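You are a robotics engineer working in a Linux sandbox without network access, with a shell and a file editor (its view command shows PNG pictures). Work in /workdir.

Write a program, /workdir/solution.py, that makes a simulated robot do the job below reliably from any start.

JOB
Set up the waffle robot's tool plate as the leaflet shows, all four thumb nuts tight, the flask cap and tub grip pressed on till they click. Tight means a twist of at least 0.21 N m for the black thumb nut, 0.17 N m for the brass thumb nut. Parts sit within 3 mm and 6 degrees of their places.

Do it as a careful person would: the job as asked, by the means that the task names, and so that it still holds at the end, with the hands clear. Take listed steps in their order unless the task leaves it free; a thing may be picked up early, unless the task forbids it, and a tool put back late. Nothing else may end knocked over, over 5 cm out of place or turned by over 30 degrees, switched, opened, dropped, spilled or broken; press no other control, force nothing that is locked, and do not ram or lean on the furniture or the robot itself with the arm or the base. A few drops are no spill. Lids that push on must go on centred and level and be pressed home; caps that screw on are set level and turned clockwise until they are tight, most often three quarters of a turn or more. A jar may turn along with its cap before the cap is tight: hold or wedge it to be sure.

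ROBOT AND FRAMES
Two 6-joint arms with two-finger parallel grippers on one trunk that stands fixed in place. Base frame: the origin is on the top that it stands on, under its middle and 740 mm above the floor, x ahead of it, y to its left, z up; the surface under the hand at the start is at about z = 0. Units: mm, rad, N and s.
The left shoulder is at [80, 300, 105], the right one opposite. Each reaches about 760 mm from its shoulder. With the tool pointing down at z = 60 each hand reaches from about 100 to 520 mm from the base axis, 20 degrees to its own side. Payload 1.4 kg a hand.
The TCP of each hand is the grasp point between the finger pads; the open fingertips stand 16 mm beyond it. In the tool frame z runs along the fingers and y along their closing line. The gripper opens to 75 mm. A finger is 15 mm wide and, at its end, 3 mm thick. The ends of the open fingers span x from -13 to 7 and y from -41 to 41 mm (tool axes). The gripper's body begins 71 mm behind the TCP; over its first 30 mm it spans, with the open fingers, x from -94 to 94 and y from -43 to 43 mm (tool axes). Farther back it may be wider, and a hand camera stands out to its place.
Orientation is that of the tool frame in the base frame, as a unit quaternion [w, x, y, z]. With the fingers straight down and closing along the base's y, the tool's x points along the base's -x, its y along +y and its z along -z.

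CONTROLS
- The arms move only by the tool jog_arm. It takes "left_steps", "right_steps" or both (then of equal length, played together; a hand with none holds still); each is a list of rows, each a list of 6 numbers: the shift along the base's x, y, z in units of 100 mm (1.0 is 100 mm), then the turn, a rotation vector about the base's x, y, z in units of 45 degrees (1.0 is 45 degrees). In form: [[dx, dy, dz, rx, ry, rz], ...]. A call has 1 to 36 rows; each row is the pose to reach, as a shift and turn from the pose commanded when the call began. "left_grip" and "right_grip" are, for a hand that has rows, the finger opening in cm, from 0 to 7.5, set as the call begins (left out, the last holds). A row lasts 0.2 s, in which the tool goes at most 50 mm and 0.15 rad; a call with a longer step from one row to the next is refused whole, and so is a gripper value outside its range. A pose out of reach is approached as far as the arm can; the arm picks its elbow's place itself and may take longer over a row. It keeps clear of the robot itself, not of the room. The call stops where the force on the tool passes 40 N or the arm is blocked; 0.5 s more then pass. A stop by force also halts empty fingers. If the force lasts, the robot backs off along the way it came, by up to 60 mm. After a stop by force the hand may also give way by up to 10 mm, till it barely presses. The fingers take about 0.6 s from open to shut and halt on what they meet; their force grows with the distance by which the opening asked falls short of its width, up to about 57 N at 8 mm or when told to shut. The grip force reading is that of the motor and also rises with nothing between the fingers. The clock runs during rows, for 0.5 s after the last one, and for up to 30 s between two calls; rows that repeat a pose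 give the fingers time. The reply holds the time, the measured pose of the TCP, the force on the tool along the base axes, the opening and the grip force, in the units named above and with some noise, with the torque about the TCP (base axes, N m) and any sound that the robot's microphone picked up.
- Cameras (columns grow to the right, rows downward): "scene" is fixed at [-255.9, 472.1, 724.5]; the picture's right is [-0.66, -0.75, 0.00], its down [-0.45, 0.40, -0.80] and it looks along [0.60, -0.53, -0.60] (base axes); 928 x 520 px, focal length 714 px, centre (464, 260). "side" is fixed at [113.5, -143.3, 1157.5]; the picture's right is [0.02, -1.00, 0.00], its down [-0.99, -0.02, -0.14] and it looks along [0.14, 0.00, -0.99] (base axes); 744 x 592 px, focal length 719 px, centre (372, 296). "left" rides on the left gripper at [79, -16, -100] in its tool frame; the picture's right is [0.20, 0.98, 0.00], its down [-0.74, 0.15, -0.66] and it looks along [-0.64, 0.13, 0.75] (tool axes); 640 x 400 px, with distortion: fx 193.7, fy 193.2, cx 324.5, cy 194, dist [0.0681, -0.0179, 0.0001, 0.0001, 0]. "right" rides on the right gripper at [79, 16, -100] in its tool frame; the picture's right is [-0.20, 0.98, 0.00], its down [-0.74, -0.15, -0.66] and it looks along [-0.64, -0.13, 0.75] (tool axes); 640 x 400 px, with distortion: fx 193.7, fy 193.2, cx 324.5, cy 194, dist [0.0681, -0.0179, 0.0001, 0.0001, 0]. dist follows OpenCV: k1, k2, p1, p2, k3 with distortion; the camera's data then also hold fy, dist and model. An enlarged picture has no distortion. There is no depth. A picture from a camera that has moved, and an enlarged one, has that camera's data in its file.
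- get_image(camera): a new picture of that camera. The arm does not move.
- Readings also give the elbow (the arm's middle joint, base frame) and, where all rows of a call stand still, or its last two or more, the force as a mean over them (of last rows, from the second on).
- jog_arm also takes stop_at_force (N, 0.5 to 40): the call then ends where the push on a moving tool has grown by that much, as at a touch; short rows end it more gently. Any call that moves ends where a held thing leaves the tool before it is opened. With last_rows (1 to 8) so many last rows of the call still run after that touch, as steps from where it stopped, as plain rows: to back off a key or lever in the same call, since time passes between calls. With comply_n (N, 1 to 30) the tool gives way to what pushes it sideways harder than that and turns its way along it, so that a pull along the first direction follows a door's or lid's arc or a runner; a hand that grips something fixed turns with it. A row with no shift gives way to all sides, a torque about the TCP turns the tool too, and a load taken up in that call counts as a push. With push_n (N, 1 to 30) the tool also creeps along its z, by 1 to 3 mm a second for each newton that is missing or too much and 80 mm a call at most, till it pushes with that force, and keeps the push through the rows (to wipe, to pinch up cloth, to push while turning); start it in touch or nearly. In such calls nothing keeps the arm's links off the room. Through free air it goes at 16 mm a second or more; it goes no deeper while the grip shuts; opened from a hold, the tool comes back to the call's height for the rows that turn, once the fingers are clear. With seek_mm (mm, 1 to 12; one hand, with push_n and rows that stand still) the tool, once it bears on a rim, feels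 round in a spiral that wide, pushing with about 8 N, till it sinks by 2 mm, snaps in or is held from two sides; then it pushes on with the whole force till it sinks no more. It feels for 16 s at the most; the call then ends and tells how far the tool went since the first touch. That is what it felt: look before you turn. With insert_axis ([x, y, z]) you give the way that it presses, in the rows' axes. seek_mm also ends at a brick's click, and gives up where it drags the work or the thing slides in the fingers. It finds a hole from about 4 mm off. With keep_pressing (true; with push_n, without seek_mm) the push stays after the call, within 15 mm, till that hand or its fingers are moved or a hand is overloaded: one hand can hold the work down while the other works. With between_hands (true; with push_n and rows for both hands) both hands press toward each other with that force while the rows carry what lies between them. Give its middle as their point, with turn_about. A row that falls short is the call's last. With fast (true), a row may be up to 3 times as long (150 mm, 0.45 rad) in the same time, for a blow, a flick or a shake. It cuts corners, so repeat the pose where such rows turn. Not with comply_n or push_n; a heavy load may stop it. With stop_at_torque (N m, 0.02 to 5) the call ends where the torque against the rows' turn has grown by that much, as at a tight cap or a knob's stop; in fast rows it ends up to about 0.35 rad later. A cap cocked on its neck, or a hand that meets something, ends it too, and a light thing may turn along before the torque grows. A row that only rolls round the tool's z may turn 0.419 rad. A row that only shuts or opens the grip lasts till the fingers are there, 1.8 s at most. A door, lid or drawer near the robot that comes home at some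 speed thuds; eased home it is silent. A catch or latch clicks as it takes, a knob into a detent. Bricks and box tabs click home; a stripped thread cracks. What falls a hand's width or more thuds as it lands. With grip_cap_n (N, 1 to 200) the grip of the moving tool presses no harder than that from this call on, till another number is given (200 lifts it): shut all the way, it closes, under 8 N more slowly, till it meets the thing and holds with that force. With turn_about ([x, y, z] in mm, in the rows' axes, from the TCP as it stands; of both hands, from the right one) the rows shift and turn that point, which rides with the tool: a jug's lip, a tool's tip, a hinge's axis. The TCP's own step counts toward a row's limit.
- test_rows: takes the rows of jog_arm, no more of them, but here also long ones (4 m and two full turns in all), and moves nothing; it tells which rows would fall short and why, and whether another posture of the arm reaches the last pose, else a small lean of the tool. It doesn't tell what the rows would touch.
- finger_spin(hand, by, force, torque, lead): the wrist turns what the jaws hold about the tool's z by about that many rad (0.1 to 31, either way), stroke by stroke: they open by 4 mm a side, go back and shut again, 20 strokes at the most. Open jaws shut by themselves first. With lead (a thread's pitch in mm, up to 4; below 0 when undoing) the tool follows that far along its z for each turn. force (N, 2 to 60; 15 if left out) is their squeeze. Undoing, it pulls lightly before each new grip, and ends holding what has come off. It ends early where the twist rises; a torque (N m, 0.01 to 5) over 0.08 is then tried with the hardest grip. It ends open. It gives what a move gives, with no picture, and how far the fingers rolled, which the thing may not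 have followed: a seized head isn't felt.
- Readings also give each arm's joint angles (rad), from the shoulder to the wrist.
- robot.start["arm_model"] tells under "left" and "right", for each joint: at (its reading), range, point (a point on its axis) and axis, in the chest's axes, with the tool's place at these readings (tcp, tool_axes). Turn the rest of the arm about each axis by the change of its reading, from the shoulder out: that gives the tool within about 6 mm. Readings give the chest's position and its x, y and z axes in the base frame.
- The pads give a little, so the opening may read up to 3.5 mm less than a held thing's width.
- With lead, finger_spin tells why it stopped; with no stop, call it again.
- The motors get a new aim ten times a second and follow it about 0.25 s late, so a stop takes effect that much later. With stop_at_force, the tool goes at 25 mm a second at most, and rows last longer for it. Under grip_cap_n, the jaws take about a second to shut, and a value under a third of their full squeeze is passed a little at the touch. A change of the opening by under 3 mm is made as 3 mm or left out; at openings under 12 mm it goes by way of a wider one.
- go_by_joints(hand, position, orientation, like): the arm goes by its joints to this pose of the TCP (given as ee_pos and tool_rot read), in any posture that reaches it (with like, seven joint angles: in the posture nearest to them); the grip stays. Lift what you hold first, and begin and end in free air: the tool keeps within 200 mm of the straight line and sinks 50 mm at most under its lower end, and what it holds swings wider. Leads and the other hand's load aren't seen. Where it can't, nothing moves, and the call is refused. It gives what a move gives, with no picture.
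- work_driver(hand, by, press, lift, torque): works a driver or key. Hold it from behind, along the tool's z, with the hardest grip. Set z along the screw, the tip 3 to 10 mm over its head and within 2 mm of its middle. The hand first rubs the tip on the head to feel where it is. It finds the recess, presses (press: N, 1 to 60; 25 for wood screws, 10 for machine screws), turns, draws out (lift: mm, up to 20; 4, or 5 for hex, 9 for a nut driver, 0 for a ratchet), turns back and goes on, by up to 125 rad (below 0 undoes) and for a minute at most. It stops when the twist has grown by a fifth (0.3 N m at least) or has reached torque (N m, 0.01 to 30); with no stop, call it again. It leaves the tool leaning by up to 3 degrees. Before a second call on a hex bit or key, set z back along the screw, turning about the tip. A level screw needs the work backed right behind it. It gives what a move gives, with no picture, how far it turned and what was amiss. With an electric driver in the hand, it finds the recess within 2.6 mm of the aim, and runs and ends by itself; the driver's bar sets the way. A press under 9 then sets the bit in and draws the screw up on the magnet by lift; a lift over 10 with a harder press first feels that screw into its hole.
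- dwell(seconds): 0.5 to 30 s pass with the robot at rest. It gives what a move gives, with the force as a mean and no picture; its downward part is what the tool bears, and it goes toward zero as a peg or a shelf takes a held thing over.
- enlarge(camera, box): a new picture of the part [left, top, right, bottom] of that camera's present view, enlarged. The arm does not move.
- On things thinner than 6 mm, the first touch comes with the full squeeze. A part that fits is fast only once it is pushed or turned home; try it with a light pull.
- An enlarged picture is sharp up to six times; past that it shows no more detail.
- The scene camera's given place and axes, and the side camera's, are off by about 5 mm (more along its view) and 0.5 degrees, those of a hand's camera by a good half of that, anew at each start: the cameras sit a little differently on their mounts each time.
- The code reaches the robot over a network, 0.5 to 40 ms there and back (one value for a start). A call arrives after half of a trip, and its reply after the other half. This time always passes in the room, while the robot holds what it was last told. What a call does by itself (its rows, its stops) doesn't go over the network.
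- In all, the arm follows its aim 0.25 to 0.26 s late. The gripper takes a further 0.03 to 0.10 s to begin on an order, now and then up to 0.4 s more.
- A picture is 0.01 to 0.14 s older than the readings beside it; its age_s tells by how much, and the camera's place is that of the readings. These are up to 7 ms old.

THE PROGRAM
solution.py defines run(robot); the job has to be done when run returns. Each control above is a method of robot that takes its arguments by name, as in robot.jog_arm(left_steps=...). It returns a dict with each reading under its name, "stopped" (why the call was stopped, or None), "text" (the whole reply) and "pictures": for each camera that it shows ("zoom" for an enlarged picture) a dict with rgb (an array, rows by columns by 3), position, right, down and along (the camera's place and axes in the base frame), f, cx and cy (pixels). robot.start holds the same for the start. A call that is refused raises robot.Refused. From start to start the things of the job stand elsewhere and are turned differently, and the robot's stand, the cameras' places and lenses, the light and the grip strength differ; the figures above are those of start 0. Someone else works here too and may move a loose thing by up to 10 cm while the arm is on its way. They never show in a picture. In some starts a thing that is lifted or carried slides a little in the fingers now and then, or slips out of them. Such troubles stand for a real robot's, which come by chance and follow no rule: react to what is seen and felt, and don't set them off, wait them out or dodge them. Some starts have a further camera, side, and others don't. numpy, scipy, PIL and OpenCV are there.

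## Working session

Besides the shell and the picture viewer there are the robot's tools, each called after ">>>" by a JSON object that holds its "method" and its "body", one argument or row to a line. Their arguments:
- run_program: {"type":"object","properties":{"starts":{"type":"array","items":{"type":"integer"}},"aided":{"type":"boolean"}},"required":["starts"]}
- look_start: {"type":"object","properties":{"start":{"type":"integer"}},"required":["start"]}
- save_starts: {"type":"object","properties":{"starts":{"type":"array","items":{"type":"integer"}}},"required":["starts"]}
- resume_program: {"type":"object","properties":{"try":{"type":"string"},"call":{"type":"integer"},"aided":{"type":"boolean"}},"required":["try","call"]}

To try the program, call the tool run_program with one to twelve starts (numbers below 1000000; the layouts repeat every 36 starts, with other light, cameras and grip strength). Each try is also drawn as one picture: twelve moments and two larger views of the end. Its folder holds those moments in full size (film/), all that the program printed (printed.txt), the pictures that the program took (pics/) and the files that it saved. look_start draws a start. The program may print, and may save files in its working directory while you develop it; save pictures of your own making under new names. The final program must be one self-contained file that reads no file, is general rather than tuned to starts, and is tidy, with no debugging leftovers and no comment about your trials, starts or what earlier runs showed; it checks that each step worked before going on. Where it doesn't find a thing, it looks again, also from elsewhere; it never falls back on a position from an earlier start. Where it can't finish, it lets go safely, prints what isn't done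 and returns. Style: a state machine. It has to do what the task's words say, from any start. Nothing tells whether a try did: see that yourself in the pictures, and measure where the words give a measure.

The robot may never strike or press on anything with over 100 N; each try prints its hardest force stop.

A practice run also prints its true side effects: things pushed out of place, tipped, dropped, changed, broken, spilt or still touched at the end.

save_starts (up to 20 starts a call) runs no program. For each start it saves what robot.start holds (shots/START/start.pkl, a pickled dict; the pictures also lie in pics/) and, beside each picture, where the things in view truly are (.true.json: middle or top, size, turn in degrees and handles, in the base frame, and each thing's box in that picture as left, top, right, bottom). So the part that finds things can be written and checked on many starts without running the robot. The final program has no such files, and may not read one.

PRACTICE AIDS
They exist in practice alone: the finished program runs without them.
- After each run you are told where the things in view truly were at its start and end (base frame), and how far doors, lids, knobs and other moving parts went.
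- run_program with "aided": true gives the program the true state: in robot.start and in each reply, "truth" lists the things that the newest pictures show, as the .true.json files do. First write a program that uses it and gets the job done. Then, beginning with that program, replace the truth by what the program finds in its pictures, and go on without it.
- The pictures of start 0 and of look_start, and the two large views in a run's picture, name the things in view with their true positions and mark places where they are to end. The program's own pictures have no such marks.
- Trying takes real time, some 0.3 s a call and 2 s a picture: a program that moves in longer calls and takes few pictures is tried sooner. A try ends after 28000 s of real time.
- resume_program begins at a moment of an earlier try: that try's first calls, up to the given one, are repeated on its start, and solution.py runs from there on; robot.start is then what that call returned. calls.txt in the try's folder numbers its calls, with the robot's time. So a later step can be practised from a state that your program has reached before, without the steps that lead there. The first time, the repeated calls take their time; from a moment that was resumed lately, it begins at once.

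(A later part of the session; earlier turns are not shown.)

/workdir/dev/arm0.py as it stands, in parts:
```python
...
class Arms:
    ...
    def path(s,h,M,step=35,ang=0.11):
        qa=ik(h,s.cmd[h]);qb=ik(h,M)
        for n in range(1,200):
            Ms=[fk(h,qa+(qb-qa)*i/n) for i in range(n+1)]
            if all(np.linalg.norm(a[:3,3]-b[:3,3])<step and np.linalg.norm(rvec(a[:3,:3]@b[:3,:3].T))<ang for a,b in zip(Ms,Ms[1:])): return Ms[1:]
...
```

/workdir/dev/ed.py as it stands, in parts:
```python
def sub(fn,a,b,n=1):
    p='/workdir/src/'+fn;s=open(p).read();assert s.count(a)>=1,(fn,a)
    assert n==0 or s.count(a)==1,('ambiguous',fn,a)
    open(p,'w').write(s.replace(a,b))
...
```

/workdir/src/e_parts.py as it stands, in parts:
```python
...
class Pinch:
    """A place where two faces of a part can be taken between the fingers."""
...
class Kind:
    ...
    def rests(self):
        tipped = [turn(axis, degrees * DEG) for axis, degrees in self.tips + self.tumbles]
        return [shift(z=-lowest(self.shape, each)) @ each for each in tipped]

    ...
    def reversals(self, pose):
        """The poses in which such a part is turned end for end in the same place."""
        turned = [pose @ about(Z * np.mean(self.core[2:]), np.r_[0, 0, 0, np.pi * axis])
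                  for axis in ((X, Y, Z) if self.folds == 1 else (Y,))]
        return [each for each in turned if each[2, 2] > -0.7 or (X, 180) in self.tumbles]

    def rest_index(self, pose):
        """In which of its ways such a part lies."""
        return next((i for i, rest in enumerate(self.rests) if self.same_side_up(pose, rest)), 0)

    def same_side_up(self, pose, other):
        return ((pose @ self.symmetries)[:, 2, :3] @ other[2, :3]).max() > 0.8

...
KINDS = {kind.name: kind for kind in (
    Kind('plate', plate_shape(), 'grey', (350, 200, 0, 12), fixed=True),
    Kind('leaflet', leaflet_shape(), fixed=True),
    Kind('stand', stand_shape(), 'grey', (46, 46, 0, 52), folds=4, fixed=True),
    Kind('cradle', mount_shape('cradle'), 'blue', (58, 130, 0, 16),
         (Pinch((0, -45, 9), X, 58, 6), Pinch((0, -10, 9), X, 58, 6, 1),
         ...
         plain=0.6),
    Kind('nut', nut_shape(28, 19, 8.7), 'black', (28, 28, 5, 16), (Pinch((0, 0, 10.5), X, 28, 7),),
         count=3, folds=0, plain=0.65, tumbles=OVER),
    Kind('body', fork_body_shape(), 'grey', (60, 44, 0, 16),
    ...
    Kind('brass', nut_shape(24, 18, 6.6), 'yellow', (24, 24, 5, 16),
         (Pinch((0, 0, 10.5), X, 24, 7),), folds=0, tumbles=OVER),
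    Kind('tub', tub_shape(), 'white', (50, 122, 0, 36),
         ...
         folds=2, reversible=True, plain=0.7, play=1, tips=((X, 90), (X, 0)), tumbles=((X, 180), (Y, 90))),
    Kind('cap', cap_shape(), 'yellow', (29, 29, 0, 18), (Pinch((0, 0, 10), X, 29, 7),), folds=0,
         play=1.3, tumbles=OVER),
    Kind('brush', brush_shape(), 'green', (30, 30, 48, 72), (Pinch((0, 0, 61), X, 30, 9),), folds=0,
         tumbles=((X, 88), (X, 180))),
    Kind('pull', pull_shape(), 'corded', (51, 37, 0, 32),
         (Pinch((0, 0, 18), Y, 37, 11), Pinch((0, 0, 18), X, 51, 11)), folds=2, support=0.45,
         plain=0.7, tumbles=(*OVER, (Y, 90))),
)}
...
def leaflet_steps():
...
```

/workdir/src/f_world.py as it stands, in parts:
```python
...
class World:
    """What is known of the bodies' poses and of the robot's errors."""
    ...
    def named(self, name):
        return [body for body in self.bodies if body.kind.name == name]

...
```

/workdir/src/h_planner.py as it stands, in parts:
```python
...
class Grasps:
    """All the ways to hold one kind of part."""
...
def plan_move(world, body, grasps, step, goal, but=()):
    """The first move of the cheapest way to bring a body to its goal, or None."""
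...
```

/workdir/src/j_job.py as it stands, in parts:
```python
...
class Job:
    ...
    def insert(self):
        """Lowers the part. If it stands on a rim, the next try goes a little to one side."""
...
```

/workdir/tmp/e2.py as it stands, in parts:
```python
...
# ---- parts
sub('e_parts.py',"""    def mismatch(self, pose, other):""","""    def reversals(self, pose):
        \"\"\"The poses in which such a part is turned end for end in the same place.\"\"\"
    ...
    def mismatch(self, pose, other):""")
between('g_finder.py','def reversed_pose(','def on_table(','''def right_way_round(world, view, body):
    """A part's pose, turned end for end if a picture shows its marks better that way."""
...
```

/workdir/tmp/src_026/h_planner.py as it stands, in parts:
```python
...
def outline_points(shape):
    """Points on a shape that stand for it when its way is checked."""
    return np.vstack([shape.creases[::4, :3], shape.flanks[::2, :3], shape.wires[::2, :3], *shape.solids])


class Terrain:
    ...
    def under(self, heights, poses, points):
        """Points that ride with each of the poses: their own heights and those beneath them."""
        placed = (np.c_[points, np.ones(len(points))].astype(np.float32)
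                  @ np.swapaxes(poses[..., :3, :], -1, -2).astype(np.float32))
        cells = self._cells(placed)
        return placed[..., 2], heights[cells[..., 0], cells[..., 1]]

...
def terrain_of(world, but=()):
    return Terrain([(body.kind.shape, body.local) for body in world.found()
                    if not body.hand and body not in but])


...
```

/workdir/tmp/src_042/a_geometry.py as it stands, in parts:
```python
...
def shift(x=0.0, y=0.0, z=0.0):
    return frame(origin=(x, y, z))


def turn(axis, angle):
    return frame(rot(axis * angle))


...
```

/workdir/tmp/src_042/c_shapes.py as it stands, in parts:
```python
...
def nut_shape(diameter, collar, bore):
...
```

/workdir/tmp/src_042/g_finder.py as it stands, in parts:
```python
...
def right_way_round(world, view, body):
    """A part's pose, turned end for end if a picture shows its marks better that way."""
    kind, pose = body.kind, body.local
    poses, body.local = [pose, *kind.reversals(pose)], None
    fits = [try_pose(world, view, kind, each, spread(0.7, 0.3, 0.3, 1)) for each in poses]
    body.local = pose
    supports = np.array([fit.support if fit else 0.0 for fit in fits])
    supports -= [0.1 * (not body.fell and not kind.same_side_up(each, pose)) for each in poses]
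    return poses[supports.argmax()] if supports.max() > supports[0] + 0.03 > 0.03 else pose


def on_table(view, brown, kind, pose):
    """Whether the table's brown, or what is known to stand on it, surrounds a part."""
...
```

```bash
cd /workdir; cat src/f_world.py
```

```text
from e_parts import *

# ------------------------------------------------------------------------------------- world
# The filter's state holds, for each arm, the errors named below, for each fixed camera a twist,
# and for each body a twist about its origin, in the axes of the table or of the hand holding it.

OFFSET, SLOP, FLEX, PLAY, BASE, TIP, MOUNT = (slice(6 * i, 6 * i + 6) for i in range(7))
SLOP_SIZE = np.array([0.13, 0.05, 0.06, 0.08, 0.1, 0.1]) * DEG
SLOP_TRAVEL = np.array([2, 15, 15, 10, 3, 3]) * DEG
ARM_ERRORS = np.r_[np.full(6, 2.5 * DEG), SLOP_SIZE, np.array([0, 0.05, 0.07, 0.15, 0.15, 0]) * DEG,
                   np.array([0, 0, 0, 0.15, 0.15, 0.1]) * DEG, 6, 6, 6, 0.4 * DEG, 0.4 * DEG, 0,
                   0.5, 0.3, 0.7, np.full(3, 0.1 * DEG), 3, 2.5, 3.5, np.full(3, 0.25 * DEG)]
CAMERA_ERRORS = np.r_[6, 6, 6, np.full(3, 0.6 * DEG)]


def spread(across, up, tilt, yaw):
    """Standard deviations of a twist, from mm and degrees."""
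    return np.array([across, across, up, tilt * DEG, tilt * DEG, yaw * DEG])


@dataclass(eq=False)
class Body:
    kind: Kind
    slot: slice
    local: np.ndarray = None  # its pose on the table or in the hand; None while it is not found
    hand: str = None
    width: float = 0.0  # of the place where it is held
    misses: int = 0  # pictures in a row that should have shown it and did not
    loose: bool = False  # it may have moved since it was last seen
    merit: float = 0.0  # how convincing its best sighting was
    sure: bool = False  # a second picture has borne it out
    fitted: bool = False
    clicked: bool = False  # it was heard to snap home
    hunted: bool = False  # a search from several sides has put it where it is
    lead: np.ndarray = None  # the pose near which to look for it when it has gone missing
    fell: bool = False  # it went missing from some height, so it may have turned over

    @property
    def bolted(self):
        return self.fitted and self.kind.name in STUD_X


class World:
    """What is known of the bodies' poses and of the robot's errors."""

    def __init__(self, fixed_cameras, joints):
        sizes = [ARM_ERRORS] * 2 + [CAMERA_ERRORS] * len(fixed_cameras)
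        ends = np.cumsum([len(size) for size in sizes]).tolist()
        self.slots = {name: slice(start, end)
                      for name, start, end in zip([*SIDES, *fixed_cameras], [0] + ends, ends)}
        kinds = [kind for kind in KINDS.values() for _ in range(kind.count)]
        self.bodies = [Body(kind, slice(ends[-1] + 6 * i, ends[-1] + 6 * i + 6))
                       for i, kind in enumerate(kinds)]
        self.fingers = {hand: Body(OPEN_FINGERS, slice(-6, None), np.eye(4), hand) for hand in SIDES}
        self.errors = np.zeros(ends[-1])
        self.cov = np.diag(np.r_[np.concatenate(sizes), np.zeros(6 * len(kinds) + 6)] ** 2)
        self.joints = dict(joints)
        self.shunned = []  # hands, and poses that they could not get to

    def named(self, name):
        return [body for body in self.bodies if body.kind.name == name]

    def found(self):
        return [body for body in self.bodies if body.local is not None]

    def missing(self):
        return [body for body in self.bodies if body.local is None]

    def loose_parts(self):
        return [body for body in self.bodies if not body.kind.fixed and not body.fitted]

    def floor(self, points):
        """The height of the plate or the table at one or many points."""
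        plate = self.named('plate')[0].local
        if plate is None:
            return 0 * points[..., 2]
        return PLATE_TOP * (abs(apply(inv(plate), points)[..., :2]) < (175, 100)).all(-1)

    def settled(self, kind, pose):
        """The nearest pose in which a part lies on the table or on the plate."""
        ups = [(rest @ twin)[2, :3] for rest in kind.rests for twin in kind.symmetries]
        up = pose[:3, :3] @ max(ups, key=lambda each: each @ pose[2, :3])
        middle = apply(pose, kind.shape.middle)
        level = about(middle, np.r_[0, 0, 0, np.cross(up, Z)]) @ pose
        return shift(z=self.floor(middle) - lowest(kind.shape, level)) @ level

    def follow(self, hand, joints):
        """Takes new joint readings; the slop of a joint that has moved is partly forgotten."""
        kept = np.exp(-abs(joints - self.joints[hand]) / SLOP_TRAVEL)
        index = np.arange(len(self.cov))[self.slots[hand]][SLOP]
        self.errors[index] *= kept
        self.cov[index] *= kept[:, None]
        self.cov[:, index] *= kept
        self.cov[index, index] += (1 - kept ** 2) * SLOP_SIZE ** 2
        self.joints[hand] = joints

    def joint_errors(self, hand, joints):
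        errors = self.errors[self.slots[hand]]
        torques = gravity_torques(link_frames(hand, joints + errors[OFFSET]))
        loads = np.array([np.ones(6), np.ones(6), torques, np.tanh(torques / 0.05)])
        return (errors[:24].reshape(4, 6) * loads).sum(0), loads

    def base(self, hand):
        return about(shoulder(hand), self.errors[self.slots[hand]][BASE])

    def tip(self, hand):
        return nudged(np.eye(4), self.errors[self.slots[hand]][TIP])

    def mount(self, hand):
        return nudged(camera_mount(hand), self.errors[self.slots[hand]][MOUNT])

    def links(self, hand, joints=None):
        """The true frames of an arm's links and tool."""
        joints = self.joints[hand] if joints is None else joints
        frames = self.base(hand) @ link_frames(hand, joints + self.joint_errors(hand, joints)[0])
        frames[-1] = frames[-1] @ self.tip(hand)
        return frames

    def tool(self, hand, joints=None):
        return self.links(hand, joints)[-1]

    def solve(self, hand, poses):
        """The joint readings for true tool poses, roughly, and their distance from the limits."""
        offsets = self.errors[self.slots[hand]][OFFSET]
        return solve_joints(hand, inv(self.base(hand)) @ poses @ inv(self.tip(hand)), offsets)

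    def readings_for(self, hand, pose):
        """The joint readings at which the tool truly has this pose."""
        joints = self.solve(hand, pose)[0]
        offsets = self.errors[self.slots[hand]][OFFSET]
        return joints + offsets - self.joint_errors(hand, joints)[0]

    def _tool_rows(self, hand, joints, point):
        """How the state moves a point that rides with the tool."""
        frames = self.links(hand, joints)
        axes = np.einsum('jab,jb->ja', frames[:6, :3, :3], JOINT_AXES)
        by_joint = np.c_[np.cross(axes, point - frames[:6, :3, 3]), axes].T
        rows = np.zeros((6, len(self.cov)))
        own = rows[:, self.slots[hand]]
        own[:, :24] = np.hstack([by_joint * load for load in self.joint_errors(hand, joints)[1]])
        own[:, BASE] = lever(point - shoulder(hand))
        own[:, TIP] = lever(point - frames[-1, :3, 3]) @ both(frames[-1])
        return frames[-1], rows

    def _camera_rows(self, view, point):
        if view.camera not in SIDES:
            pose = nudged(view.given, self.errors[self.slots[view.camera]])
            rows = np.zeros((6, len(self.cov)))
            rows[:, self.slots[view.camera]] = lever(point - pose[:3, 3])
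            return pose, rows
        tool, rows = self._tool_rows(view.camera, view.joints, point)
        pose = tool @ self.mount(view.camera)
        rows[:, self.slots[view.camera]][:, MOUNT] = lever(point - pose[:3, 3]) @ both(tool)
        return pose, rows

    def _body_rows(self, body, point):
        tool, rows = np.eye(4), np.zeros((6, len(self.cov)))
        if body.hand:
            tool, rows = self._tool_rows(body.hand, self.joints[body.hand], point)
        rows[:, body.slot] = lever(point - apply(tool, body.local[:3, 3])) @ both(tool)
        return rows

    def pose(self, body):
        return self.tool(body.hand) @ body.local if body.hand else body.local

    def aim(self, view):
        """Gives a view the best estimate of its camera's pose."""
        view.pose = self._camera_rows(view, np.zeros(3))[0]

    def table_doubt(self, view, point):
        """How uncertain the table's height and slope at a point are, as a camera sees them."""
        rows = self._camera_rows(view, point)[1] * np.array([0, 0, 1, 1, 1, 0])[:, None]
        return rows @ self.cov @ rows.T

    def _define(self, body, local, rows, deviations):
        """Gives a body a new pose that depends on the state as the rows say."""
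        shared = rows @ self.cov
        own = shared @ rows.T + body.kind.doubt(local, deviations)
        self.cov[body.slot], self.cov[:, body.slot] = shared, shared.T
        self.cov[body.slot, body.slot] = own
        body.local, body.misses, body.loose, body.hunted = local, 0, True, False

    def put(self, body, pose, deviations, beside=None):
        """Sets a body on the table, or relative to another body."""
        rows = self._body_rows(beside, pose[:3, 3]) if beside else np.zeros((6, len(self.cov)))
        body.hand = None
        self._define(body, pose, rows, deviations)

    def take(self, body, hand, pose, deviations):
        """Makes a body, which is at this pose, ride with a hand."""
        tool, tool_rows = self._tool_rows(hand, self.joints[hand], pose[:3, 3])
        rows = both(tool).T @ (self._body_rows(body, pose[:3, 3]) - tool_rows)
        body.hand, body.fell, body.clicked = hand, False, False
        self._define(body, inv(tool) @ pose, rows, deviations)

    def loosen(self, body, deviations):
        self.cov[body.slot, body.slot] += body.kind.doubt(body.local, deviations)
        body.loose = True

    def jostle(self, point):
        """Allows for a touch having shifted the parts round a point in their seats."""
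        for body in self.found():
            if body.fitted and body.kind.play and norm(body.local[:2, 3] - point[:2]) < 65:
                shifts = spread(0.4, 0.05, 0.2, 0.5) * body.kind.play
                self.cov[body.slot, body.slot] += body.kind.doubt(body.local, shifts)

    def forget(self, body):
        body.lead = self.pose(body)
        body.fell |= body.hand is not None or lowest(body.kind.shape, body.lead) > PLATE_TOP + 2
        body.local, body.hand, body.fitted = None, None, False

    def _correct(self, change):
        self.errors += change[:len(self.errors)]
        for body in self.found():
            body.local = nudged(body.local, change[body.slot])

    def _sight_rows(self, view, body):
        """A body's pose, and how the state moves its middle relative to a camera."""
        pose = self.pose(body)
        middle = apply(pose, body.kind.shape.middle)
        view.pose, camera_rows = self._camera_rows(view, middle)
        return pose, middle, self._body_rows(body, middle) - camera_rows

    def _absorb(self, view, body, fit, gate):
        """Updates the state with a fit, unless the surprise is beyond the gate."""
        shape, (pose, middle, rows) = body.kind.shape, self._sight_rows(view, body)
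        seen = inv(view.pose) @ fit.motion @ pose @ shift(*shape.middle)
        sight = middle - view.eye
        bias = np.diag(np.r_[np.full(3, 0.08), np.full(3, 0.12 / shape.radius)] ** 2)
        bias[:3, :3] += np.outer(sight, sight) * (0.15 / shape.radius) ** 2
        bias *= 1 + 3 / view.scale_at(middle) ** 2
        damping = np.linalg.inv(np.eye(6) + fit.information @ bias)
        information, pull = damping @ fit.information, damping @ fit.pull
        total = np.zeros(len(self.cov))
        for attempt in range(3):
            gap = twist_between(pose @ shift(*shape.middle), view.pose @ seen) + rows @ total
            wanted = pull + information @ gap
            shared = self.cov @ rows.T
            expected = rows @ shared
            gain = np.linalg.inv(np.eye(6) + information @ expected)
            if attempt == 0:
                answer = gain @ wanted
                rest = gap - expected @ answer
                self.surprise = answer @ expected @ answer + rest @ information @ rest + 2 * rest @ pull
                if self.surprise > gate:
                    return False
            change = shared @ gain @ wanted - total
            self._correct(change)
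            total += change
            pose, middle, rows = self._sight_rows(view, body)
            if abs(change[:len(self.errors)]).max() < 0.5:
                break
        self.cov -= shared @ gain @ information @ shared.T
        self.cov = (self.cov + self.cov.T) / 2
        body.misses, body.loose = 0, False
        return True

    def shown_edges(self, view, body, motion=UPRIGHT):
        """The edges of a body that a view shows, or would show after a motion."""
        others = [(other.kind.shape, self.pose(other)) for other in self.found() if other is not body]
        return moved(visible_edges(view, body.kind.shape, motion @ self.pose(body), others), inv(motion))

    def _register(self, view, body, edges):
        """The common motion of the edges of bodies at rest. A surprising one means slop in the arm."""
        _, middle, rows = self._sight_rows(view, body)
        cov = rows @ self.cov @ rows.T
        broad = cov + np.diag(spread(1.2, 0.8, 0.2, 0.2) ** 2)
        fit = refine(view, edges, middle, broad, search(view, edges, middle, broad), (1.5, 1.0))
        twist = twist_between(shift(*middle), fit.motion @ shift(*middle))
        cov += np.diag(spread(0.2, 0.3, 0.2, 0.2) ** 2)
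        surprise = twist @ np.linalg.solve(np.eye(6) + fit.information @ cov, fit.information @ twist)
        if view.camera in SIDES and fit.support > 0.7 and surprise > 12:
            index = np.arange(len(self.cov))[self.slots[view.camera]][SLOP]
            self.cov[index, index] += (2.5 * SLOP_SIZE) ** 2
        return fit.motion if fit.support > 0.6 else None

    def observe(self, view):
        """Refines everything with a picture. Tells how well it showed each body in it."""
        self.aim(view)
        edges = {body: self.shown_edges(view, body) for body in self.found() if body.kind.core}
        in_view = sorted((body for body in edges if len(edges[body]) >= 20),
                         key=lambda body: (body.loose, body.hand is not None, -len(edges[body])))
        first = {body: self.pose(body) for body in in_view}
        settled = [body for body in in_view if not body.loose and not body.hand]
        together = self._register(view, settled[0], np.vstack([edges[body] for body in settled])) \
            if settled else None
        supports = {}
        for body in in_view:
            now = moved(edges[body], self.pose(body) @ inv(first[body]))
            supports[body] = self._measure(view, body, now, together if body in settled else None)
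            if supports[body] >= body.kind.support:
                together = None
        return supports

    def measure(self, view, body, motion=None):
        """Refines everything with one body, which may be known to be seen after a motion."""
        edges = self.shown_edges(view, body)
        return self._measure(view, body, edges, motion) if len(edges) >= 20 else 0.0

    def observe_fingers(self, view):
        """Learns how a camera sits on its hand from the open fingers' outline."""
        body = self.fingers[view.camera]
        pose = self._sight_rows(view, body)[0]
        edges = moved(body.kind.shape.creases[:, :6], pose)
        support = self._measure(view, body, edges[view.shows(edges[:, :3])], None)
        return support >= body.kind.support

    def _jolt(self, body):
        """The covariance of a sudden move: a slide between the fingers, or a push."""
        if body.hand:
            arm = lever(body.local[:3, 3] - 8 * Z)
            return arm @ body.kind.doubt(body.local, np.r_[3.5, 0.8, 3.5, 2 * DEG, 8 * DEG, 2 * DEG]) @ arm.T
        lying = lowest(body.kind.shape, body.local) < self.floor(body.local[:3, 3]) + 1.5
        return body.kind.doubt(body.local, spread(3, 0.5, 0.5, 4) if lying else spread(2.5, 2, 2.5, 4))

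    def _measure(self, view, body, edges, motion):
        """Fits one body. If it is not where it should be, looks whether it has moved a little."""
        (pose, middle, rows), kind = self._sight_rows(view, body), body.kind
        cov = rows @ self.cov @ rows.T + kind.doubt(pose, spread(0.2, 0.2, 0.1, 0.1))
        if motion is None:
            start = search(view, edges, middle, cov)
        else:
            start = twist_between(shift(*middle), motion @ shift(*middle))
        fit = refine(view, edges, middle, cov, start)
        shown = len(edges) / len(kind.shape.edges(apply(inv(pose), view.eye))[0])
        steady = kind.fixed or body.bolted or len(edges) < 40 or shown < 0.3
        clear = steady or fit.support > kind.support + 0.35
        if clear and fit.support >= kind.support and self._absorb(view, body, fit, 30):
            return fit.support
        if not steady:
            jolt = self._jolt(body)
            cov += rows[:, body.slot] @ jolt @ rows[:, body.slot].T
            start = search(view, edges, middle, cov)
            again = refine(view, edges, middle, cov, start)
            edges = self.shown_edges(view, body, again.motion)
            if len(edges) >= 20:
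                again = refine(view, edges, middle, cov, start)
            if not clear and fit.support >= max(kind.support, again.support - 0.1):
                if self._absorb(view, body, fit, 30):
                    return fit.support
            if again.support >= max(kind.support + 0.1, fit.support - 0.02):
                self.cov[body.slot, body.slot] += jolt
                if self._absorb(view, body, again, 60):
                    return again.support
        body.misses += shown > 0.6 and view.scale_at(middle) > 0.7
        return min(fit.support, kind.support - 0.01)
```

```bash
cd /workdir; cat src/c_shapes.py | sed -n 150,367p; cat dev/ed.py; cat dev/hooks.py
```

```text
            out = np.c_[np.cos(angle), np.sin(angle), 0 * angle]
            rows = np.c_[flanks[:, :3] + out * flanks[:, 3:4], unit(out * flanks[:, 4:5] + Z)]
            yield rows[(abs(cosine) < 0.97) & (out[:, :2] * flanks[:, 5:7] >= 0).all(1)]

    def hides(self, points, eye, grow, count=None):
        """Which sight lines from the points to the eye pass through the grown solids."""
        hidden = np.zeros(len(points), bool)
        sight = eye - points
        nearest = np.clip(((self.middle - points) * sight).sum(1) / (sight * sight).sum(1), 0, 1)
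        near = norm(points + sight * nearest[:, None] - self.middle) < self.radius + 3
        if near.any() and self.solids:
            planes = self.planes[:count].reshape(-1, 4)
            depth = grow - planes[:, 3] - points[near] @ planes[:, :3].T
            rate = sight[near] @ planes[:, :3].T
            rate[abs(rate) < 1e-9] = 1e-9
            crossing, size = depth / rate, (-1, *self.planes[:count].shape[:2])
            enters = np.where(rate < 0, crossing, 0).reshape(size).max(2)
            leaves = np.where(rate > 0, crossing, 1).reshape(size).min(2)
            hidden[near] = (np.maximum(enters, 0) < np.minimum(leaves, 1)).any(1)
        return hidden


# Each part's origin is the middle of its main body's underside, as it sits on the plate. The
# plate's x runs to the right and its y away from the robot.

PLATE_TOP, STUD_Y, STUD_TOP, PIN_GAP = 12.0, -78.0, 34.0, 26.0
STUD_X = {'dock': -125.0, 'holder': -35.0, 'cradle': 50.0}
HOLE_Y = {'dock': -67.0, 'holder': -69.0, 'cradle': -105.0}
TUBE, PULL_PINS = (130.0, 45.0), (130.0, -55.0)


def plate_shape():
    shape = Shape(5.0)
    shape.block(0, 0, 350, 200, 0, PLATE_TOP, 7)
    shape.spacing = 2.0
    for x in STUD_X.values():
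        shape.pin(x, STUD_Y, 8, PLATE_TOP, STUD_TOP, 1.5)
        shape.pin(x, STUD_Y + PIN_GAP, 8, PLATE_TOP, 23, 1.5)
    for side in (1, -1):
        shape.pin(PULL_PINS[0] + 13 * side, PULL_PINS[1], 8, PLATE_TOP, 26, 1.5)
    for i, j in CORNERS:
        shape.disc(165 * i, 90 * j, 4.2, PLATE_TOP, 'mark')
    shape.rod(*TUBE, 32, PLATE_TOP, 64)
    return shape


def mount_shape(kind):
    """The dock, the holder or the cradle, with its tab."""
    shape = Shape(2.5 if kind == 'cradle' else 2.0)
    if kind == 'dock':
        shape.tray(70, 54, 12, 4, 4)
    elif kind == 'cradle':
        shape.tray(58, 130, 16, 3, 4)
    else:
        shape.block(0, 0, 58, 58, 0, 36, 4)
        shape.disc(0, 0, 51, 36, 'rim')
    root = HOLE_Y[kind] + 40
    shape.block(0, root - 25.5, 30, 59, 0, 10, 4, keep=lambda x, y: y < root - 1,
                corners=((1, -1), (-1, -1)))
    for y in (HOLE_Y[kind], HOLE_Y[kind] + PIN_GAP):
        shape.disc(0, y, 9, 10, 'rim')
    return shape


def fork_body_shape():
    shape = Shape()
    shape.block(0, 0, 60, 44, 0, 10, 2, rings=('foot',))
    shape.block(0, 0, 25, 44, 10, 16, 0.3, rings=('top',), corners=())
    for i in (1, -1):
        shape.block(27.75 * i, 0, 4.5, 44, 10, 16, 0.3, rings=('top',), corners=((i, 1), (i, -1)))
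        for j in (1, -1):
            shape.block(19 * i, 20.25 * j, 15, 3.5, 10, 13, 0.1, rings=('top',), corners=(),
                        keep=lambda x, y: abs(abs(x) - 19) < 6.5)
    shape.pin(0, 0, 6, 16, 45, 1)
    return shape


def skewer_shape():
    shape = Shape()
    shape.block(0, 0, 12, 36, 0, 12)
    shape.wire(grid([0], np.arange(19.5, 92, 3), [6]), Y, 1.5)
    shape.solid(0, 62, 2.4, 88, 4.8, 7.2)
    return shape


def clamp_shape():
    shape = Shape()
    shape.block(0, 0, 60, 36, 0, 16, 2.5, rings=('top',))
    shape.ring(0, 0, 60, 36, 2.5, 0, 'foot', keep=lambda x, y: abs(abs(x) - 19) > 7)
    shape.disc(0, 0, 6.8, 16, 'rim')
    shape.disc(0, 0, 6.8, 0, 'mouth')
    for x in (19, -19):
        shape.ring(x, 0, 13, 36, 0.1, 0, 'mouth', keep=lambda x, y: abs(y) < 17.5)
    return shape


def nut_shape(diameter, collar, bore):
    shape = Shape()
    shape.rod(0, 0, diameter, 5, 16)
    shape.rod(0, 0, collar, 0, 5, rings=('foot',))
    shape.disc(0, 0, bore, 16, 'rim')
    shape.disc(0, 0, bore, 0, 'mouth')
    return shape


def cap_shape():
    shape = Shape()
    shape.rod(0, 0, 29, 0, 17.5)
    shape.disc(0, 0, 22, 0, 'mouth')
    return shape


def flask_shape():
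    shape = Shape()
    shape.balls.append((20, 24.2, 4, 41))
    shape.flank(0, 0, (10.5, 10.5), (46, 92))
    shape.disc(0, 0, 21, 92, 'clear')
    shape.solid(0, 0, 19, 19, 0, 91, 9.5)
    shape.hull([(r * np.cos(a), r * np.sin(a), z) for a in np.arange(8) * np.pi / 4
                for r, z in ((12, 0), (21, 9), (24, 20), (21, 31), (11, 41))])
    return shape


def tub_shape():
    shape = Shape(2.5)
    shape.block(0, 49, 50, 24, 0, 36, 2)
    shape.block(0, 50, 12, 12, 36, 44.6, 2)
    shape.ring(0, 50, 9, 9, 1, 46, 'mark')
    shape.block(0, -12.2, 49.8, 97.2, 1.8, 43, 4, rings=('foot',), solid=False)
    shape.ring(0, -12.2, 45.5, 93.1, 3, 0.5, 'foot')
    shape.ring(0, -12.2, 45.6, 90.6, 2, 2.9, 'floor')
    rim, normals = rounded_outline(47, 94.9, 3.1, 3.0)
    shape.wire(rim + (0, -12, 45.3), np.cross(Z, normals), 1.0)
    shape.solid(0, -12, 45.5, 93.5, 0, 1.5, 4)
    shape.opaque = len(shape.solids)
    shape.walls(-12, 50, 98, 46, 2, 2)
    return shape


def pull_shape():
    shape = Shape()
    shape.block(0, 0, 50, 36, 25, 31.5, 4, rings=('top',))
    shape.block(0, 0, 50, 36, 0, 19.5, 4, rings=('foot',))
    shape.block(0, 0, 52.6, 38.6, 19.5, 25, 5)
    return shape


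def brush_shape():
    shape = Shape()
    shape.rod(0, 0, 30, 48, 71.5)
    shape.rod(0, 0, 22, 38, 48, rings=('foot',))
    shape.flank(0, 0, (8, 6), (0, 24))
    shape.disc(0, 0, 16, 0, 'foot')
    shape.solid(0, 0, 12, 12, 0, 38, 6)
    shape.solid(0, 0, 15.5, 15.5, 0, 3, 7.75)
    return shape


def grip_shape():
    shape = Shape()
    shape.block(0, 0, 32, 22, 0, 27, 2)
    shape.ring(0, 0, 32, 22, 2, 11, 'seam')
    shape.ring(0, 0, 12.2, 12.2, 0.1, 0, 'mouth')
    return shape


def stand_shape():
    shape = Shape()
    shape.block(0, 0, 46, 46, 0, 52, 4)
    shape.disc(0, 0, 24, 52, 'rim')
    return shape


def leaflet_shape(width=423.0, depth=157.0, height=260.0):
    shape = Shape(6.0)
    face = [(-width / 2, 0, 0), (width / 2, 0, 0), (width / 2, depth, height),
            (-width / 2, depth, height)]
    for start, end in zip(face, face[1:] + face[:1]):
        shape.line(start, end)
    shape.hull(face + [(side * width / 2, 2 * depth, 0) for side in (1, -1)])
    return shape


OPEN = 75.0
TIP_IN, TIP_OUT, TIP_BACK = (5.04, 0.17, 15.6), (5.99, 2.71, 15.87), (-6.24, -0.12, 14.55)
KNUCKLE, ROOT, HEEL = (6.09, 7.56, -12.01), (6.34, 24.99, -54.31), (-40.58, 1.13, -24.8)


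def finger_shape(side):
    """One finger in the tool frame, with its pad at y = 0."""
    shape = Shape()
    corners = [TIP_IN, TIP_OUT, TIP_BACK, KNUCKLE, ROOT, HEEL, (6, 0, -10), (7, 2.5, -63),
               (7, 26, -63), (-50, 1, -63), (-50, 20, -63)]
    shape.hull(np.array(corners) * (1, side, 1))
    return shape


def open_fingers_shape():
    """The outline that the open fingers show to their own camera."""
    shape = Shape(1.0)
    for side, (start, end, first, last) in itertools.product((1, -1), (
            (TIP_OUT, KNUCKLE, 0.08, 0.9), (KNUCKLE, ROOT, 0.05, 0.8), (TIP_IN, TIP_OUT, 0.2, 0.8),
            (TIP_IN, TIP_BACK, 0.25, 0.85), (TIP_BACK, HEEL, 0.08, 0.7))):
        start, end = (np.array([start, end]) + Y * OPEN / 2) * (1, side, 1)
        shape.line(start + first * (end - start), start + last * (end - start))
    shape.radius = 60.0
    return shape


def palm_shape():
    shape = Shape()
    shape.solid(-42, 0, 104, 110, -90, -60)
    shape.solid(-44, 0, 70, 70, -200, -90, 35)
    return shape


FINGERS = {side: finger_shape(side) for side in (1, -1)}
PALM = palm_shape()
def sub(fn,a,b,n=1):
    p='/workdir/src/'+fn;s=open(p).read();assert s.count(a)>=1,(fn,a)
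    assert n==0 or s.count(a)==1,('ambiguous',fn,a)
    open(p,'w').write(s.replace(a,b))
def between(fn,a,b,new):
    p='/workdir/src/'+fn;s=open(p).read();i=s.index(a);j=s.index(b,i) if b else len(s)
    open(p,'w').write(s[:i]+new+s[j:])
"""Development wrapper: logs calls, states and annotated views; supports resuming."""
import sys,os,time,pickle,json,traceback,copy,re
os.environ.setdefault('OMP_NUM_THREADS','1')
sys.path[:0]=['/workdir/src','/workdir/dev']
import j_job
from j_job import *
from data import draw
from PIL import Image
CFG=json.load(open('/workdir/dev/cfg.json'))
T0=time.time();LOG=None;N=[0];V=[0]
def log(*a):
    LOG.write('[%d|%ds] '%(N[0],time.time()-T0)+' '.join(str(x) for x in a)+'\n');LOG.flush()
def f(v,d=1): return '['+' '.join('%.*f'%(d,x) for x in v)+']'
def tw(t): return f(t[:3])+f(t[3:]/DEG)
STD=re.compile(r'^(t|(left|right)_[a-z_ ]+|chest [a-z]+|(left|right) joints allow.*):')
class Proxy:
    def __init__(s,r): s.r=r;s.start=r.start;s.Refused=r.Refused
    def __getattr__(s,n):
        if n.startswith('__'): raise AttributeError(n)
        def call(**k):
            N[0]+=1
            try: r=getattr(s.r,n)(**k)
            except s.Refused as e: log('!! REFUSED',n,str(e)[:300]);raise
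            if n not in('enlarge','get_image'):
                h=k.get('hand') or ('left' if 'left_steps' in k else 'right')
                extra=' | '.join(l for l in r['text'].split('\n') if l and not STD.match(l))
                o={a:(round(b,2) if isinstance(b,float) else b) for a,b in k.items() if not a.endswith('steps') and a!='hand'}
                rows=k.get(h+'_steps')
                if h+'_ee_pos' in r: log('   ',n[:6],h[0],len(rows) if rows else '',f(np.array(rows[-1][:3])*100) if rows else '',o or '','->',f(r[h+'_ee_pos']),'F',f(r[h+'_force'],0),'M',f(r[h+'_moment'],2),'gap',r[h+'_finger_gap'],r[h+'_gripper_force'],(r['stopped'] or '')[:90],extra[:60] if r['stopped'] else extra,'t%d'%r['t'])
                elif 'every row' not in r['text']: log('   ',n,r['text'][:400])
                if r.get('truth'): TRUTH[:]=r['truth']
            return r
        return call
TRUTH=[]
_obs=World.observe
def observe(w,v):
    S=_obs(w,v);V[0]+=1
    log('  view',V[0],v.camera,' '.join('%s %.2f'%(b.kind.name,s) for b,s in S.items()))
    if CFG.get('pics',1):
        im=draw(w,v,1);Image.fromarray(im).save('v%03d.jpg'%V[0],quality=85)
    if CFG.get('keep'): pickle.dump((v.camera,v.rgb,v.given,v.focal,v.centre,v.pose,v.screens and [m for _,m in v.screens],[(b.kind.name,w.pose(b),b.hand) for b in w.found()]),open('v%03d.pkl'%V[0],'wb'))
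    J=JOB[0]
    if J.body is not None and J.move is not None and J.body.hand and J.steps: log('      held err',tw(twist_between(J.target(),w.pose(J.body))),'slide',tw(twist_between(inv(J.move.grasp),J.body.local)))
    return S
World.observe=observe
_abs=World._absorb
def absorb(w,v,b,fit,gate):
    r=_abs(w,v,b,fit,gate)
    if not r and fit.support>0.6: log('      gated',b.kind.name,'%.2f %d/%d'%(fit.support,w.surprise,gate))
    return r
World._absorb=absorb
_play=Rig.play
RNG=[None];DROP=[0,0]
def play(rig,hand,rows,*a,**k):
    if DROP[0] and rig.load(hand) and len(rows)>5:
        DROP[0]=0;DROP[1]+=1;n=len(rows);b=rig.load(hand)
        i=RNG[0].integers(3,min(14,n-2)) if RNG[0].random()<0.5 else RNG[0].integers(3,n-2)
        if CFG.get('drop_at'): i=int(CFG['drop_at']*(n-3))
        _play(rig,hand,rows[:i],True)
        log('!! DROP',b.kind.name,'row %d of %d at'%(i,n),f(rig.world.pose(b)[:3,3],0))
        w=b.width;b.width=0
        _play(rig,hand,rows[i:i+2],True,w+7);_play(rig,hand,[],True,0);b.width=w
        raise Slipped
    try: return _play(rig,hand,rows,*a,**k)
    finally:
        if len(rows): log('      at',f((read_pose(rig.reply,hand)-tool_pose(hand,rows[-1]))[:3,3]))
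Rig.play=play
_add=Hunt.add
def add(h,v,places):
    t=time.time();r=_add(h,v,places);log('      hunt',h.kind.name,len(h.poses),'poses ->',None if r is None else f(r.pose[:3,3])+f(rotvec(r.pose)/DEG,0)+' %.2f %d %s'%(r.support,r.evidence,r.certain),'%ds'%(time.time()-t));return r
Hunt.add=add
JOB=[None];DROPPED=[]
class P(pickle.Pickler):
    def persistent_id(s,o):
        if isinstance(o,Kind): return ('kind',o.name)
        if isinstance(o,Proxy): return ('robot',)
        if isinstance(o,View): return ('none',)
        if isinstance(o,Grasps): return ('grasps',o.kind.name)
class U(pickle.Unpickler):
    def persistent_load(s,p):
        if p[0]=='robot': return s.robot
        if p[0]=='none': return None
        k=KINDS.get(p[1],OPEN_FINGERS)
        return k if p[0]=='kind' else Grasps(k)
def save(J,name):
    with open('s%04d_%s.pkl'%(N[0],name),'wb') as o: P(o).dump((J,V[0]))
def wrap(name):
    fn=getattr(Job,name)
    def state(J,*a):
        if not a:
            with open('s%04d_%s.pkl'%(N[0],name),'wb') as o: P(o).dump((J,V[0])) if name in CFG.get('save',['choose','press','lose_load','search','put_back','back_off']) else None
            if not os.path.getsize(o.name): os.remove(o.name)
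        m=J.move;info=''
        if name=='approach':
            T=J.grasp_pose();info='%s %s w%d tilt %d skew %d at %s -> %s'%(J.body.kind.name,m.hand,m.width,np.degrees(np.arcsin(-T[2,0])),m.skew/DEG,f(J.body.local[:3,3],0),'final' if m.final else f(m.target[:3,3],0))
        if name=='audit': info=' '.join('%s %s %.1f'%(b.kind.name,f((b.local-J.goal(st))[:3,3]),b.kind.mismatch(b.local,J.goal(st))[1]/DEG) for st,b in J.done.items())
        if name=='finish': info=' '.join('%s %s %.1f'%(b.kind.name,f((b.local-J.goal(st))[:3,3]),b.kind.mismatch(b.local,J.goal(st))[1]/DEG) for st,b in J.done.items() if b.local is not None)
        if name=='choose' and J.steps:
            info='%s try %d missing %s'%(J.step.label,J.tries,[b.kind.name for b in J.world.missing()])
            if J.step.label==CFG.get('stop'): log('STOP');return None
        if name in('release','press','insert') and J.body.hand: info=tw(twist_between(J.target(),J.world.pose(J.body)))
        if name in('check','run_down','tighten','reach_nut'): info=f((J.body.local-J.goal())[:3,3])+' %.1f'%(J.body.kind.mismatch(J.body.local,J.goal())[1]/DEG)
        log(name.upper(),info)
        DROP[0]=0
        if name=='carry' and CFG.get('drop'):
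            p=CFG['drop'] if not isinstance(CFG['drop'],dict) else CFG['drop'].get(J.body.kind.name,CFG['drop'].get('*',0))
            if J.body not in DROPPED and DROP[1]<CFG.get('most_drops',99):
                DROPPED.append(J.body);DROP[0]=RNG[0].random()<p
        try: r=fn(J,*a)
        except (Slipped,Blocked) as e: log('!!',type(e).__name__);raise
        return r
    def outer(J,*a):
        return state(J,*a)
    outer.__name__=name
    setattr(Job,name,outer)
src=open('/workdir/src/j_job.py').read()
STATES=re.findall(r'def (\w+)\(self\)',src[src.index('# -- the states'):])
for n in STATES:
    if n not in CFG.get('nolog',[]): wrap(n)
def run(robot):
    global LOG,T0
    LOG=open('log.txt','w');T0=time.time();N[0]=V[0]=0;R=Proxy(robot)
    RNG[0]=np.random.default_rng(int(time.time()*1e3)+os.getpid());DROP[:]=0,0;DROPPED[:]=[]
    try:
        if CFG.get('resume') and robot.start.get('t',0)>0:
            u=U(open('/workdir/runs/'+CFG['resume'],'rb'));u.robot=R;J,V[0]=u.load();JOB[0]=J
            m=re.search(r's(\d+)_(\w+)\.pkl',CFG['resume']);N[0]=int(m[1]);first=getattr(J,CFG.get('state') or m[2])
            for o,d in ((J,dict(done={},audits=0,view=None)),(J.world,dict(shunned=[])),(J.rig,dict(clicked=False,goal=np.eye(4)))):
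                for a,b in d.items(): o.__dict__.setdefault(a,b)
            if CFG.get('fresh_steps',1): J.steps=[s for s in leaflet_steps() if s.label in [x.label for x in J.steps]]
            if CFG.get('script'): exec(open(CFG['script']).read(),dict(globals(),J=J,R=R));return
            J.survey=first;J.run()
        else:
            J=JOB[0]=Job(R)
            if CFG.get('skip'): J.steps=[s for s in J.steps if not any(k in s.label for k in CFG['skip'])]
            if CFG.get('script'): J.survey();exec(open(CFG['script']).read(),dict(globals(),J=J,R=R))
            else: J.run()
    except Exception: log(traceback.format_exc());print(traceback.format_exc()[-900:])
    import resource;print('real',round(time.time()-T0),'cpu',round(time.process_time()),'MB',resource.getrusage(0).ru_maxrss//1024)
```

```bash
cd /workdir; cat > tmp/e1.py <<'EOF'
import sys; sys.path.insert(0,'/workdir/dev')
from ed import *
sub('e_parts.py',"""        return [each for each in turned if each[2, 2] > -0.7 or (X, 180) in self.tumbles]""",
"""        overturns = any(rest[2, 2] < -0.9 for rest in self.rests)
        return [each for each in turned if each[2, 2] > -0.7 or overturns]""")
sub('g_finder.py',"""    supports -= [0.1 * (not body.fell and not kind.same_side_up(each, pose)) for each in poses]
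    return poses[supports.argmax()] if supports.max() > supports[0] + 0.03 > 0.03 else pose
""","""    supports -= [0.1 * (not body.fell and not kind.same_side_up(each, pose)) for each in poses]
    best = supports.argmax()
    better = supports[best] > supports[0] + 0.03 > 0.03 and fits[best].shown > 0.92 * fits[0].shown
    return poses[best] if better else pose
""")
EOF
python3 tmp/e1.py
cat > tmp/mc.py <<'EOF'
"""every kind in every rest at random places must reach its goal"""
import sys; sys.path.insert(0,'/workdir/dev')
from data import *
from h_planner import *
from multiprocessing import Pool
PY=[-150,150,-250,-150,-250,-150,50,250,-250,-150,-150,-150,-150,150]
G={n:Grasps(k) for n,k in KINDS.items() if k.pinches}
STEPS=list(leaflet_steps())
def one(a):
    si,ri,seed=a;s=STEPS[si];rng=np.random.default_rng(seed*1000+si*10+ri)
    py=rng.choice([-250,-150,-50,50,150,250])
    w=World([],{h:np.zeros(6) for h in SIDES})
    P=shift(315,py)@turn(Z,-np.pi/2);w.named('plate')[0].local=P
    w.named('stand')[0].local=shift(495,py-300);w.named('leaflet')[0].local=P@shift(-30,265)
    for t in STEPS[:si]:
        b=[b for b in w.named(t.part) if not b.fitted][0];b.local=w.named(t.base)[0].local@shift(*t.seat);b.fitted=True
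    b=[b for b in w.named(s.part) if not b.fitted][0];k=b.kind
    goal=w.named(s.base)[0].local@shift(*s.seat)
    T=terrain_of(w);pts=outline_points(k.shape)
    while 1:
        M=shift(rng.uniform(170,520),rng.uniform(-480,480))@turn(Z,rng.uniform(0,7))@k.rests[ri]
        fl=T.under(T.bare,M,pts)[1].min();ce=T.under(T.narrow,M,pts)[1].max()
        if ce-fl<1 and fl<13: M[2,3]+=fl;break
    b.local=M;txt='%d,%d '%tuple(M[:2,3]);t=time.time()
    for i in range(6):
        m=plan_move(w,b,G[s.part],s,goal)
        if m is None: txt+='NONE';break
        b.local=m.target;txt+='%s%d%s>'%(m.hand[0],m.width,'s' if m.skew else '')+('F' if m.final else str(k.rest_index(b.local)))+' '
        if m.final: break
    else: txt+='LOOP'
    return s.part,ri,txt,time.time()-t
if __name__=='__main__':
    names=sys.argv[2:];n=int(sys.argv[1])
    first={}
    for i,s in enumerate(STEPS): first[s.part]=i
    jobs=[(i,r,seed) for p,i in first.items() if not names or p in names for r in range(len(KINDS[p].rests)) for seed in range(n)]
    R={}
    with Pool(6) as pool:
        for p,r,txt,t in pool.imap(one,jobs): R.setdefault((p,r),[]).append((txt,t))
    for (p,r),L in R.items():
        bad=[t for t,_ in L if 'NONE' in t or 'LOOP' in t]
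        print(p,r,'moves %.1f'%np.mean([t.count('>') for t,_ in L]),'t %.1f'%np.mean([t for _,t in L]),'bad %d/%d'%(len(bad),len(L)),bad[:4])
EOF
nproc; time OMP_NUM_THREADS=1 python3 tmp/mc.py 10 2>&1 | cut -c1-200 | head -60
```

```text
2
cradle 0 moves 1.4 t 1.4 bad 0/10 []
holder 0 moves 1.2 t 0.8 bad 0/10 []
dock 0 moves 1.6 t 1.3 bad 0/10 []
nut 0 moves 1.0 t 0.4 bad 0/10 []
nut 1 moves 1.4 t 6.1 bad 0/10 []
nut 2 moves 0.0 t 2.8 bad 10/10 ['370,18 NONE', '482,-331 NONE', '190,132 NONE', '339,-164 NONE']
body 0 moves 1.1 t 0.6 bad 0/10 []
body 1 moves 2.3 t 9.4 bad 0/10 []
body 2 moves 2.0 t 7.5 bad 0/10 []
skewer 0 moves 1.7 t 1.9 bad 0/10 []
clamp 0 moves 1.3 t 0.7 bad 0/10 []
clamp 1 moves 1.8 t 4.1 bad 0/10 []
clamp 2 moves 2.1 t 5.5 bad 0/10 []
clamp 3 moves 1.5 t 3.1 bad 0/10 []
brass 0 moves 1.3 t 0.5 bad 0/10 []
brass 1 moves 1.1 t 3.1 bad 0/10 []
brass 2 moves 0.0 t 1.9 bad 10/10 ['375,310 NONE', '188,306 NONE', '180,328 NONE', '436,29 NONE']
tub 0 moves 1.7 t 1.2 bad 0/10 []
flask 0 moves 1.1 t 0.4 bad 0/10 []
flask 1 moves 1.6 t 3.6 bad 1/10 ['451,196 NONE']
grip 0 moves 2.5 t 5.4 bad 0/10 []
grip 1 moves 1.3 t 1.8 bad 0/10 []
grip 2 moves 3.7 t 12.2 bad 0/10 []
grip 3 moves 3.2 t 10.1 bad 0/10 []
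cap 0 moves 1.2 t 0.7 bad 0/10 []
cap 1 moves 1.8 t 5.6 bad 0/10 []
cap 2 moves 0.3 t 3.3 bad 9/10 ['207,141 NONE', '419,278 NONE', '434,382 NONE', '339,-32 NONE']
brush 0 moves 1.1 t 0.5 bad 0/10 []
brush 1 moves 1.7 t 4.9 bad 0/10 []
brush 2 moves 0.3 t 2.9 bad 9/10 ['261,-432 NONE', '241,-267 NONE', '341,254 NONE', '470,-145 NONE']
pull 0 moves 1.0 t 0.3 bad 0/10 []
pull 1 moves 1.3 t 3.9 bad 4/10 ['410,311 NONE', '357,-418 NONE', '476,95 NONE', '385,-469 NONE']
pull 2 moves 1.8 t 5.9 bad 3/10 ['193,-21 NONE', '221,-473 NONE', '391,-336 NONE']
pull 3 moves 1.5 t 3.5 bad 3/10 ['410,397 NONE', '483,126 NONE', '319,348 NONE']
real	3m32.339s
user	6m26.905s
sys	0m20.638s
```

```bash
cd /workdir; cat > tmp/e1.py <<'EOF'
import sys; sys.path.insert(0,'/workdir/dev')
from ed import *
sub('e_parts.py',"""    Kind('nut', nut_shape(28, 19, 8.7), 'black', (28, 28, 5, 16), (Pinch((0, 0, 10.5), X, 28, 7),),
         count=3,""","""    Kind('nut', nut_shape(28, 19, 8.7), 'black', (28, 28, 5, 16),
         (Pinch((0, 0, 10.5), X, 28, 7), Pinch((0, 0, 8), X, 28, 4, 3)), count=3,""")
sub('e_parts.py',"(Pinch((0, 0, 10.5), X, 24, 7),), folds","(Pinch((0, 0, 10.5), X, 24, 7), Pinch((0, 0, 8), X, 24, 4, 3)), folds")
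sub('e_parts.py',"(29, 29, 0, 18), (Pinch((0, 0, 10), X, 29, 7),), folds=0,\n        ","(29, 29, 0, 18),\n         (Pinch((0, 0, 10), X, 29, 7), Pinch((0, 0, 7), X, 29, 5, 3)), folds=0,")
sub('e_parts.py',"(30, 30, 48, 72), (Pinch((0, 0, 61), X, 30, 9),), folds=0,\n        ","(30, 30, 48, 72),\n         (Pinch((0, 0, 61), X, 30, 9), Pinch((0, 0, 56), X, 30, 6, 3)), folds=0,")
sub('e_parts.py',"Pinch((0, 0, 18), X, 51, 11)), folds=2, support=0.45,\n         plain","Pinch((0, 0, 18), X, 51, 11), Pinch((0, 0, 16), Z, 31.5, 9, 1)),\n         folds=2, support=0.45, plain")
EOF
python3 tmp/e1.py; sed -i 's/Pool(6)/Pool(2)/' tmp/mc.py; time OMP_NUM_THREADS=1 python3 tmp/mc.py 10 nut brass cap brush pull 2>&1 | cut -c1-200 | head -60
```

```text
nut 0 moves 1.0 t 0.2 bad 0/10 []
nut 1 moves 1.4 t 2.2 bad 0/10 []
nut 2 moves 2.7 t 4.4 bad 1/10 ['482,-331 NONE']
brass 0 moves 1.3 t 0.2 bad 0/10 []
brass 1 moves 1.1 t 1.3 bad 0/10 []
brass 2 moves 1.7 t 3.3 bad 4/10 ['375,310 NONE', '188,306 NONE', '180,328 NONE', '460,-267 NONE']
cap 0 moves 1.2 t 0.3 bad 0/10 []
cap 1 moves 1.7 t 2.6 bad 0/10 []
cap 2 moves 1.2 t 2.8 bad 7/10 ['207,141 NONE', '419,278 NONE', '339,-32 NONE', '422,455 NONE']
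brush 0 moves 1.1 t 0.2 bad 0/10 []
brush 1 moves 1.7 t 2.3 bad 0/10 []
brush 2 moves 0.3 t 2.3 bad 9/10 ['261,-432 NONE', '241,-267 NONE', '341,254 NONE', '470,-145 NONE']
pull 0 moves 1.1 t 0.2 bad 0/10 []
pull 1 moves 2.2 t 4.0 bad 0/10 []
pull 2 moves 2.4 t 4.0 bad 0/10 []
pull 3 moves 2.1 t 2.9 bad 0/10 []
real	2m58.565s
user	5m22.568s
sys	0m21.869s
```

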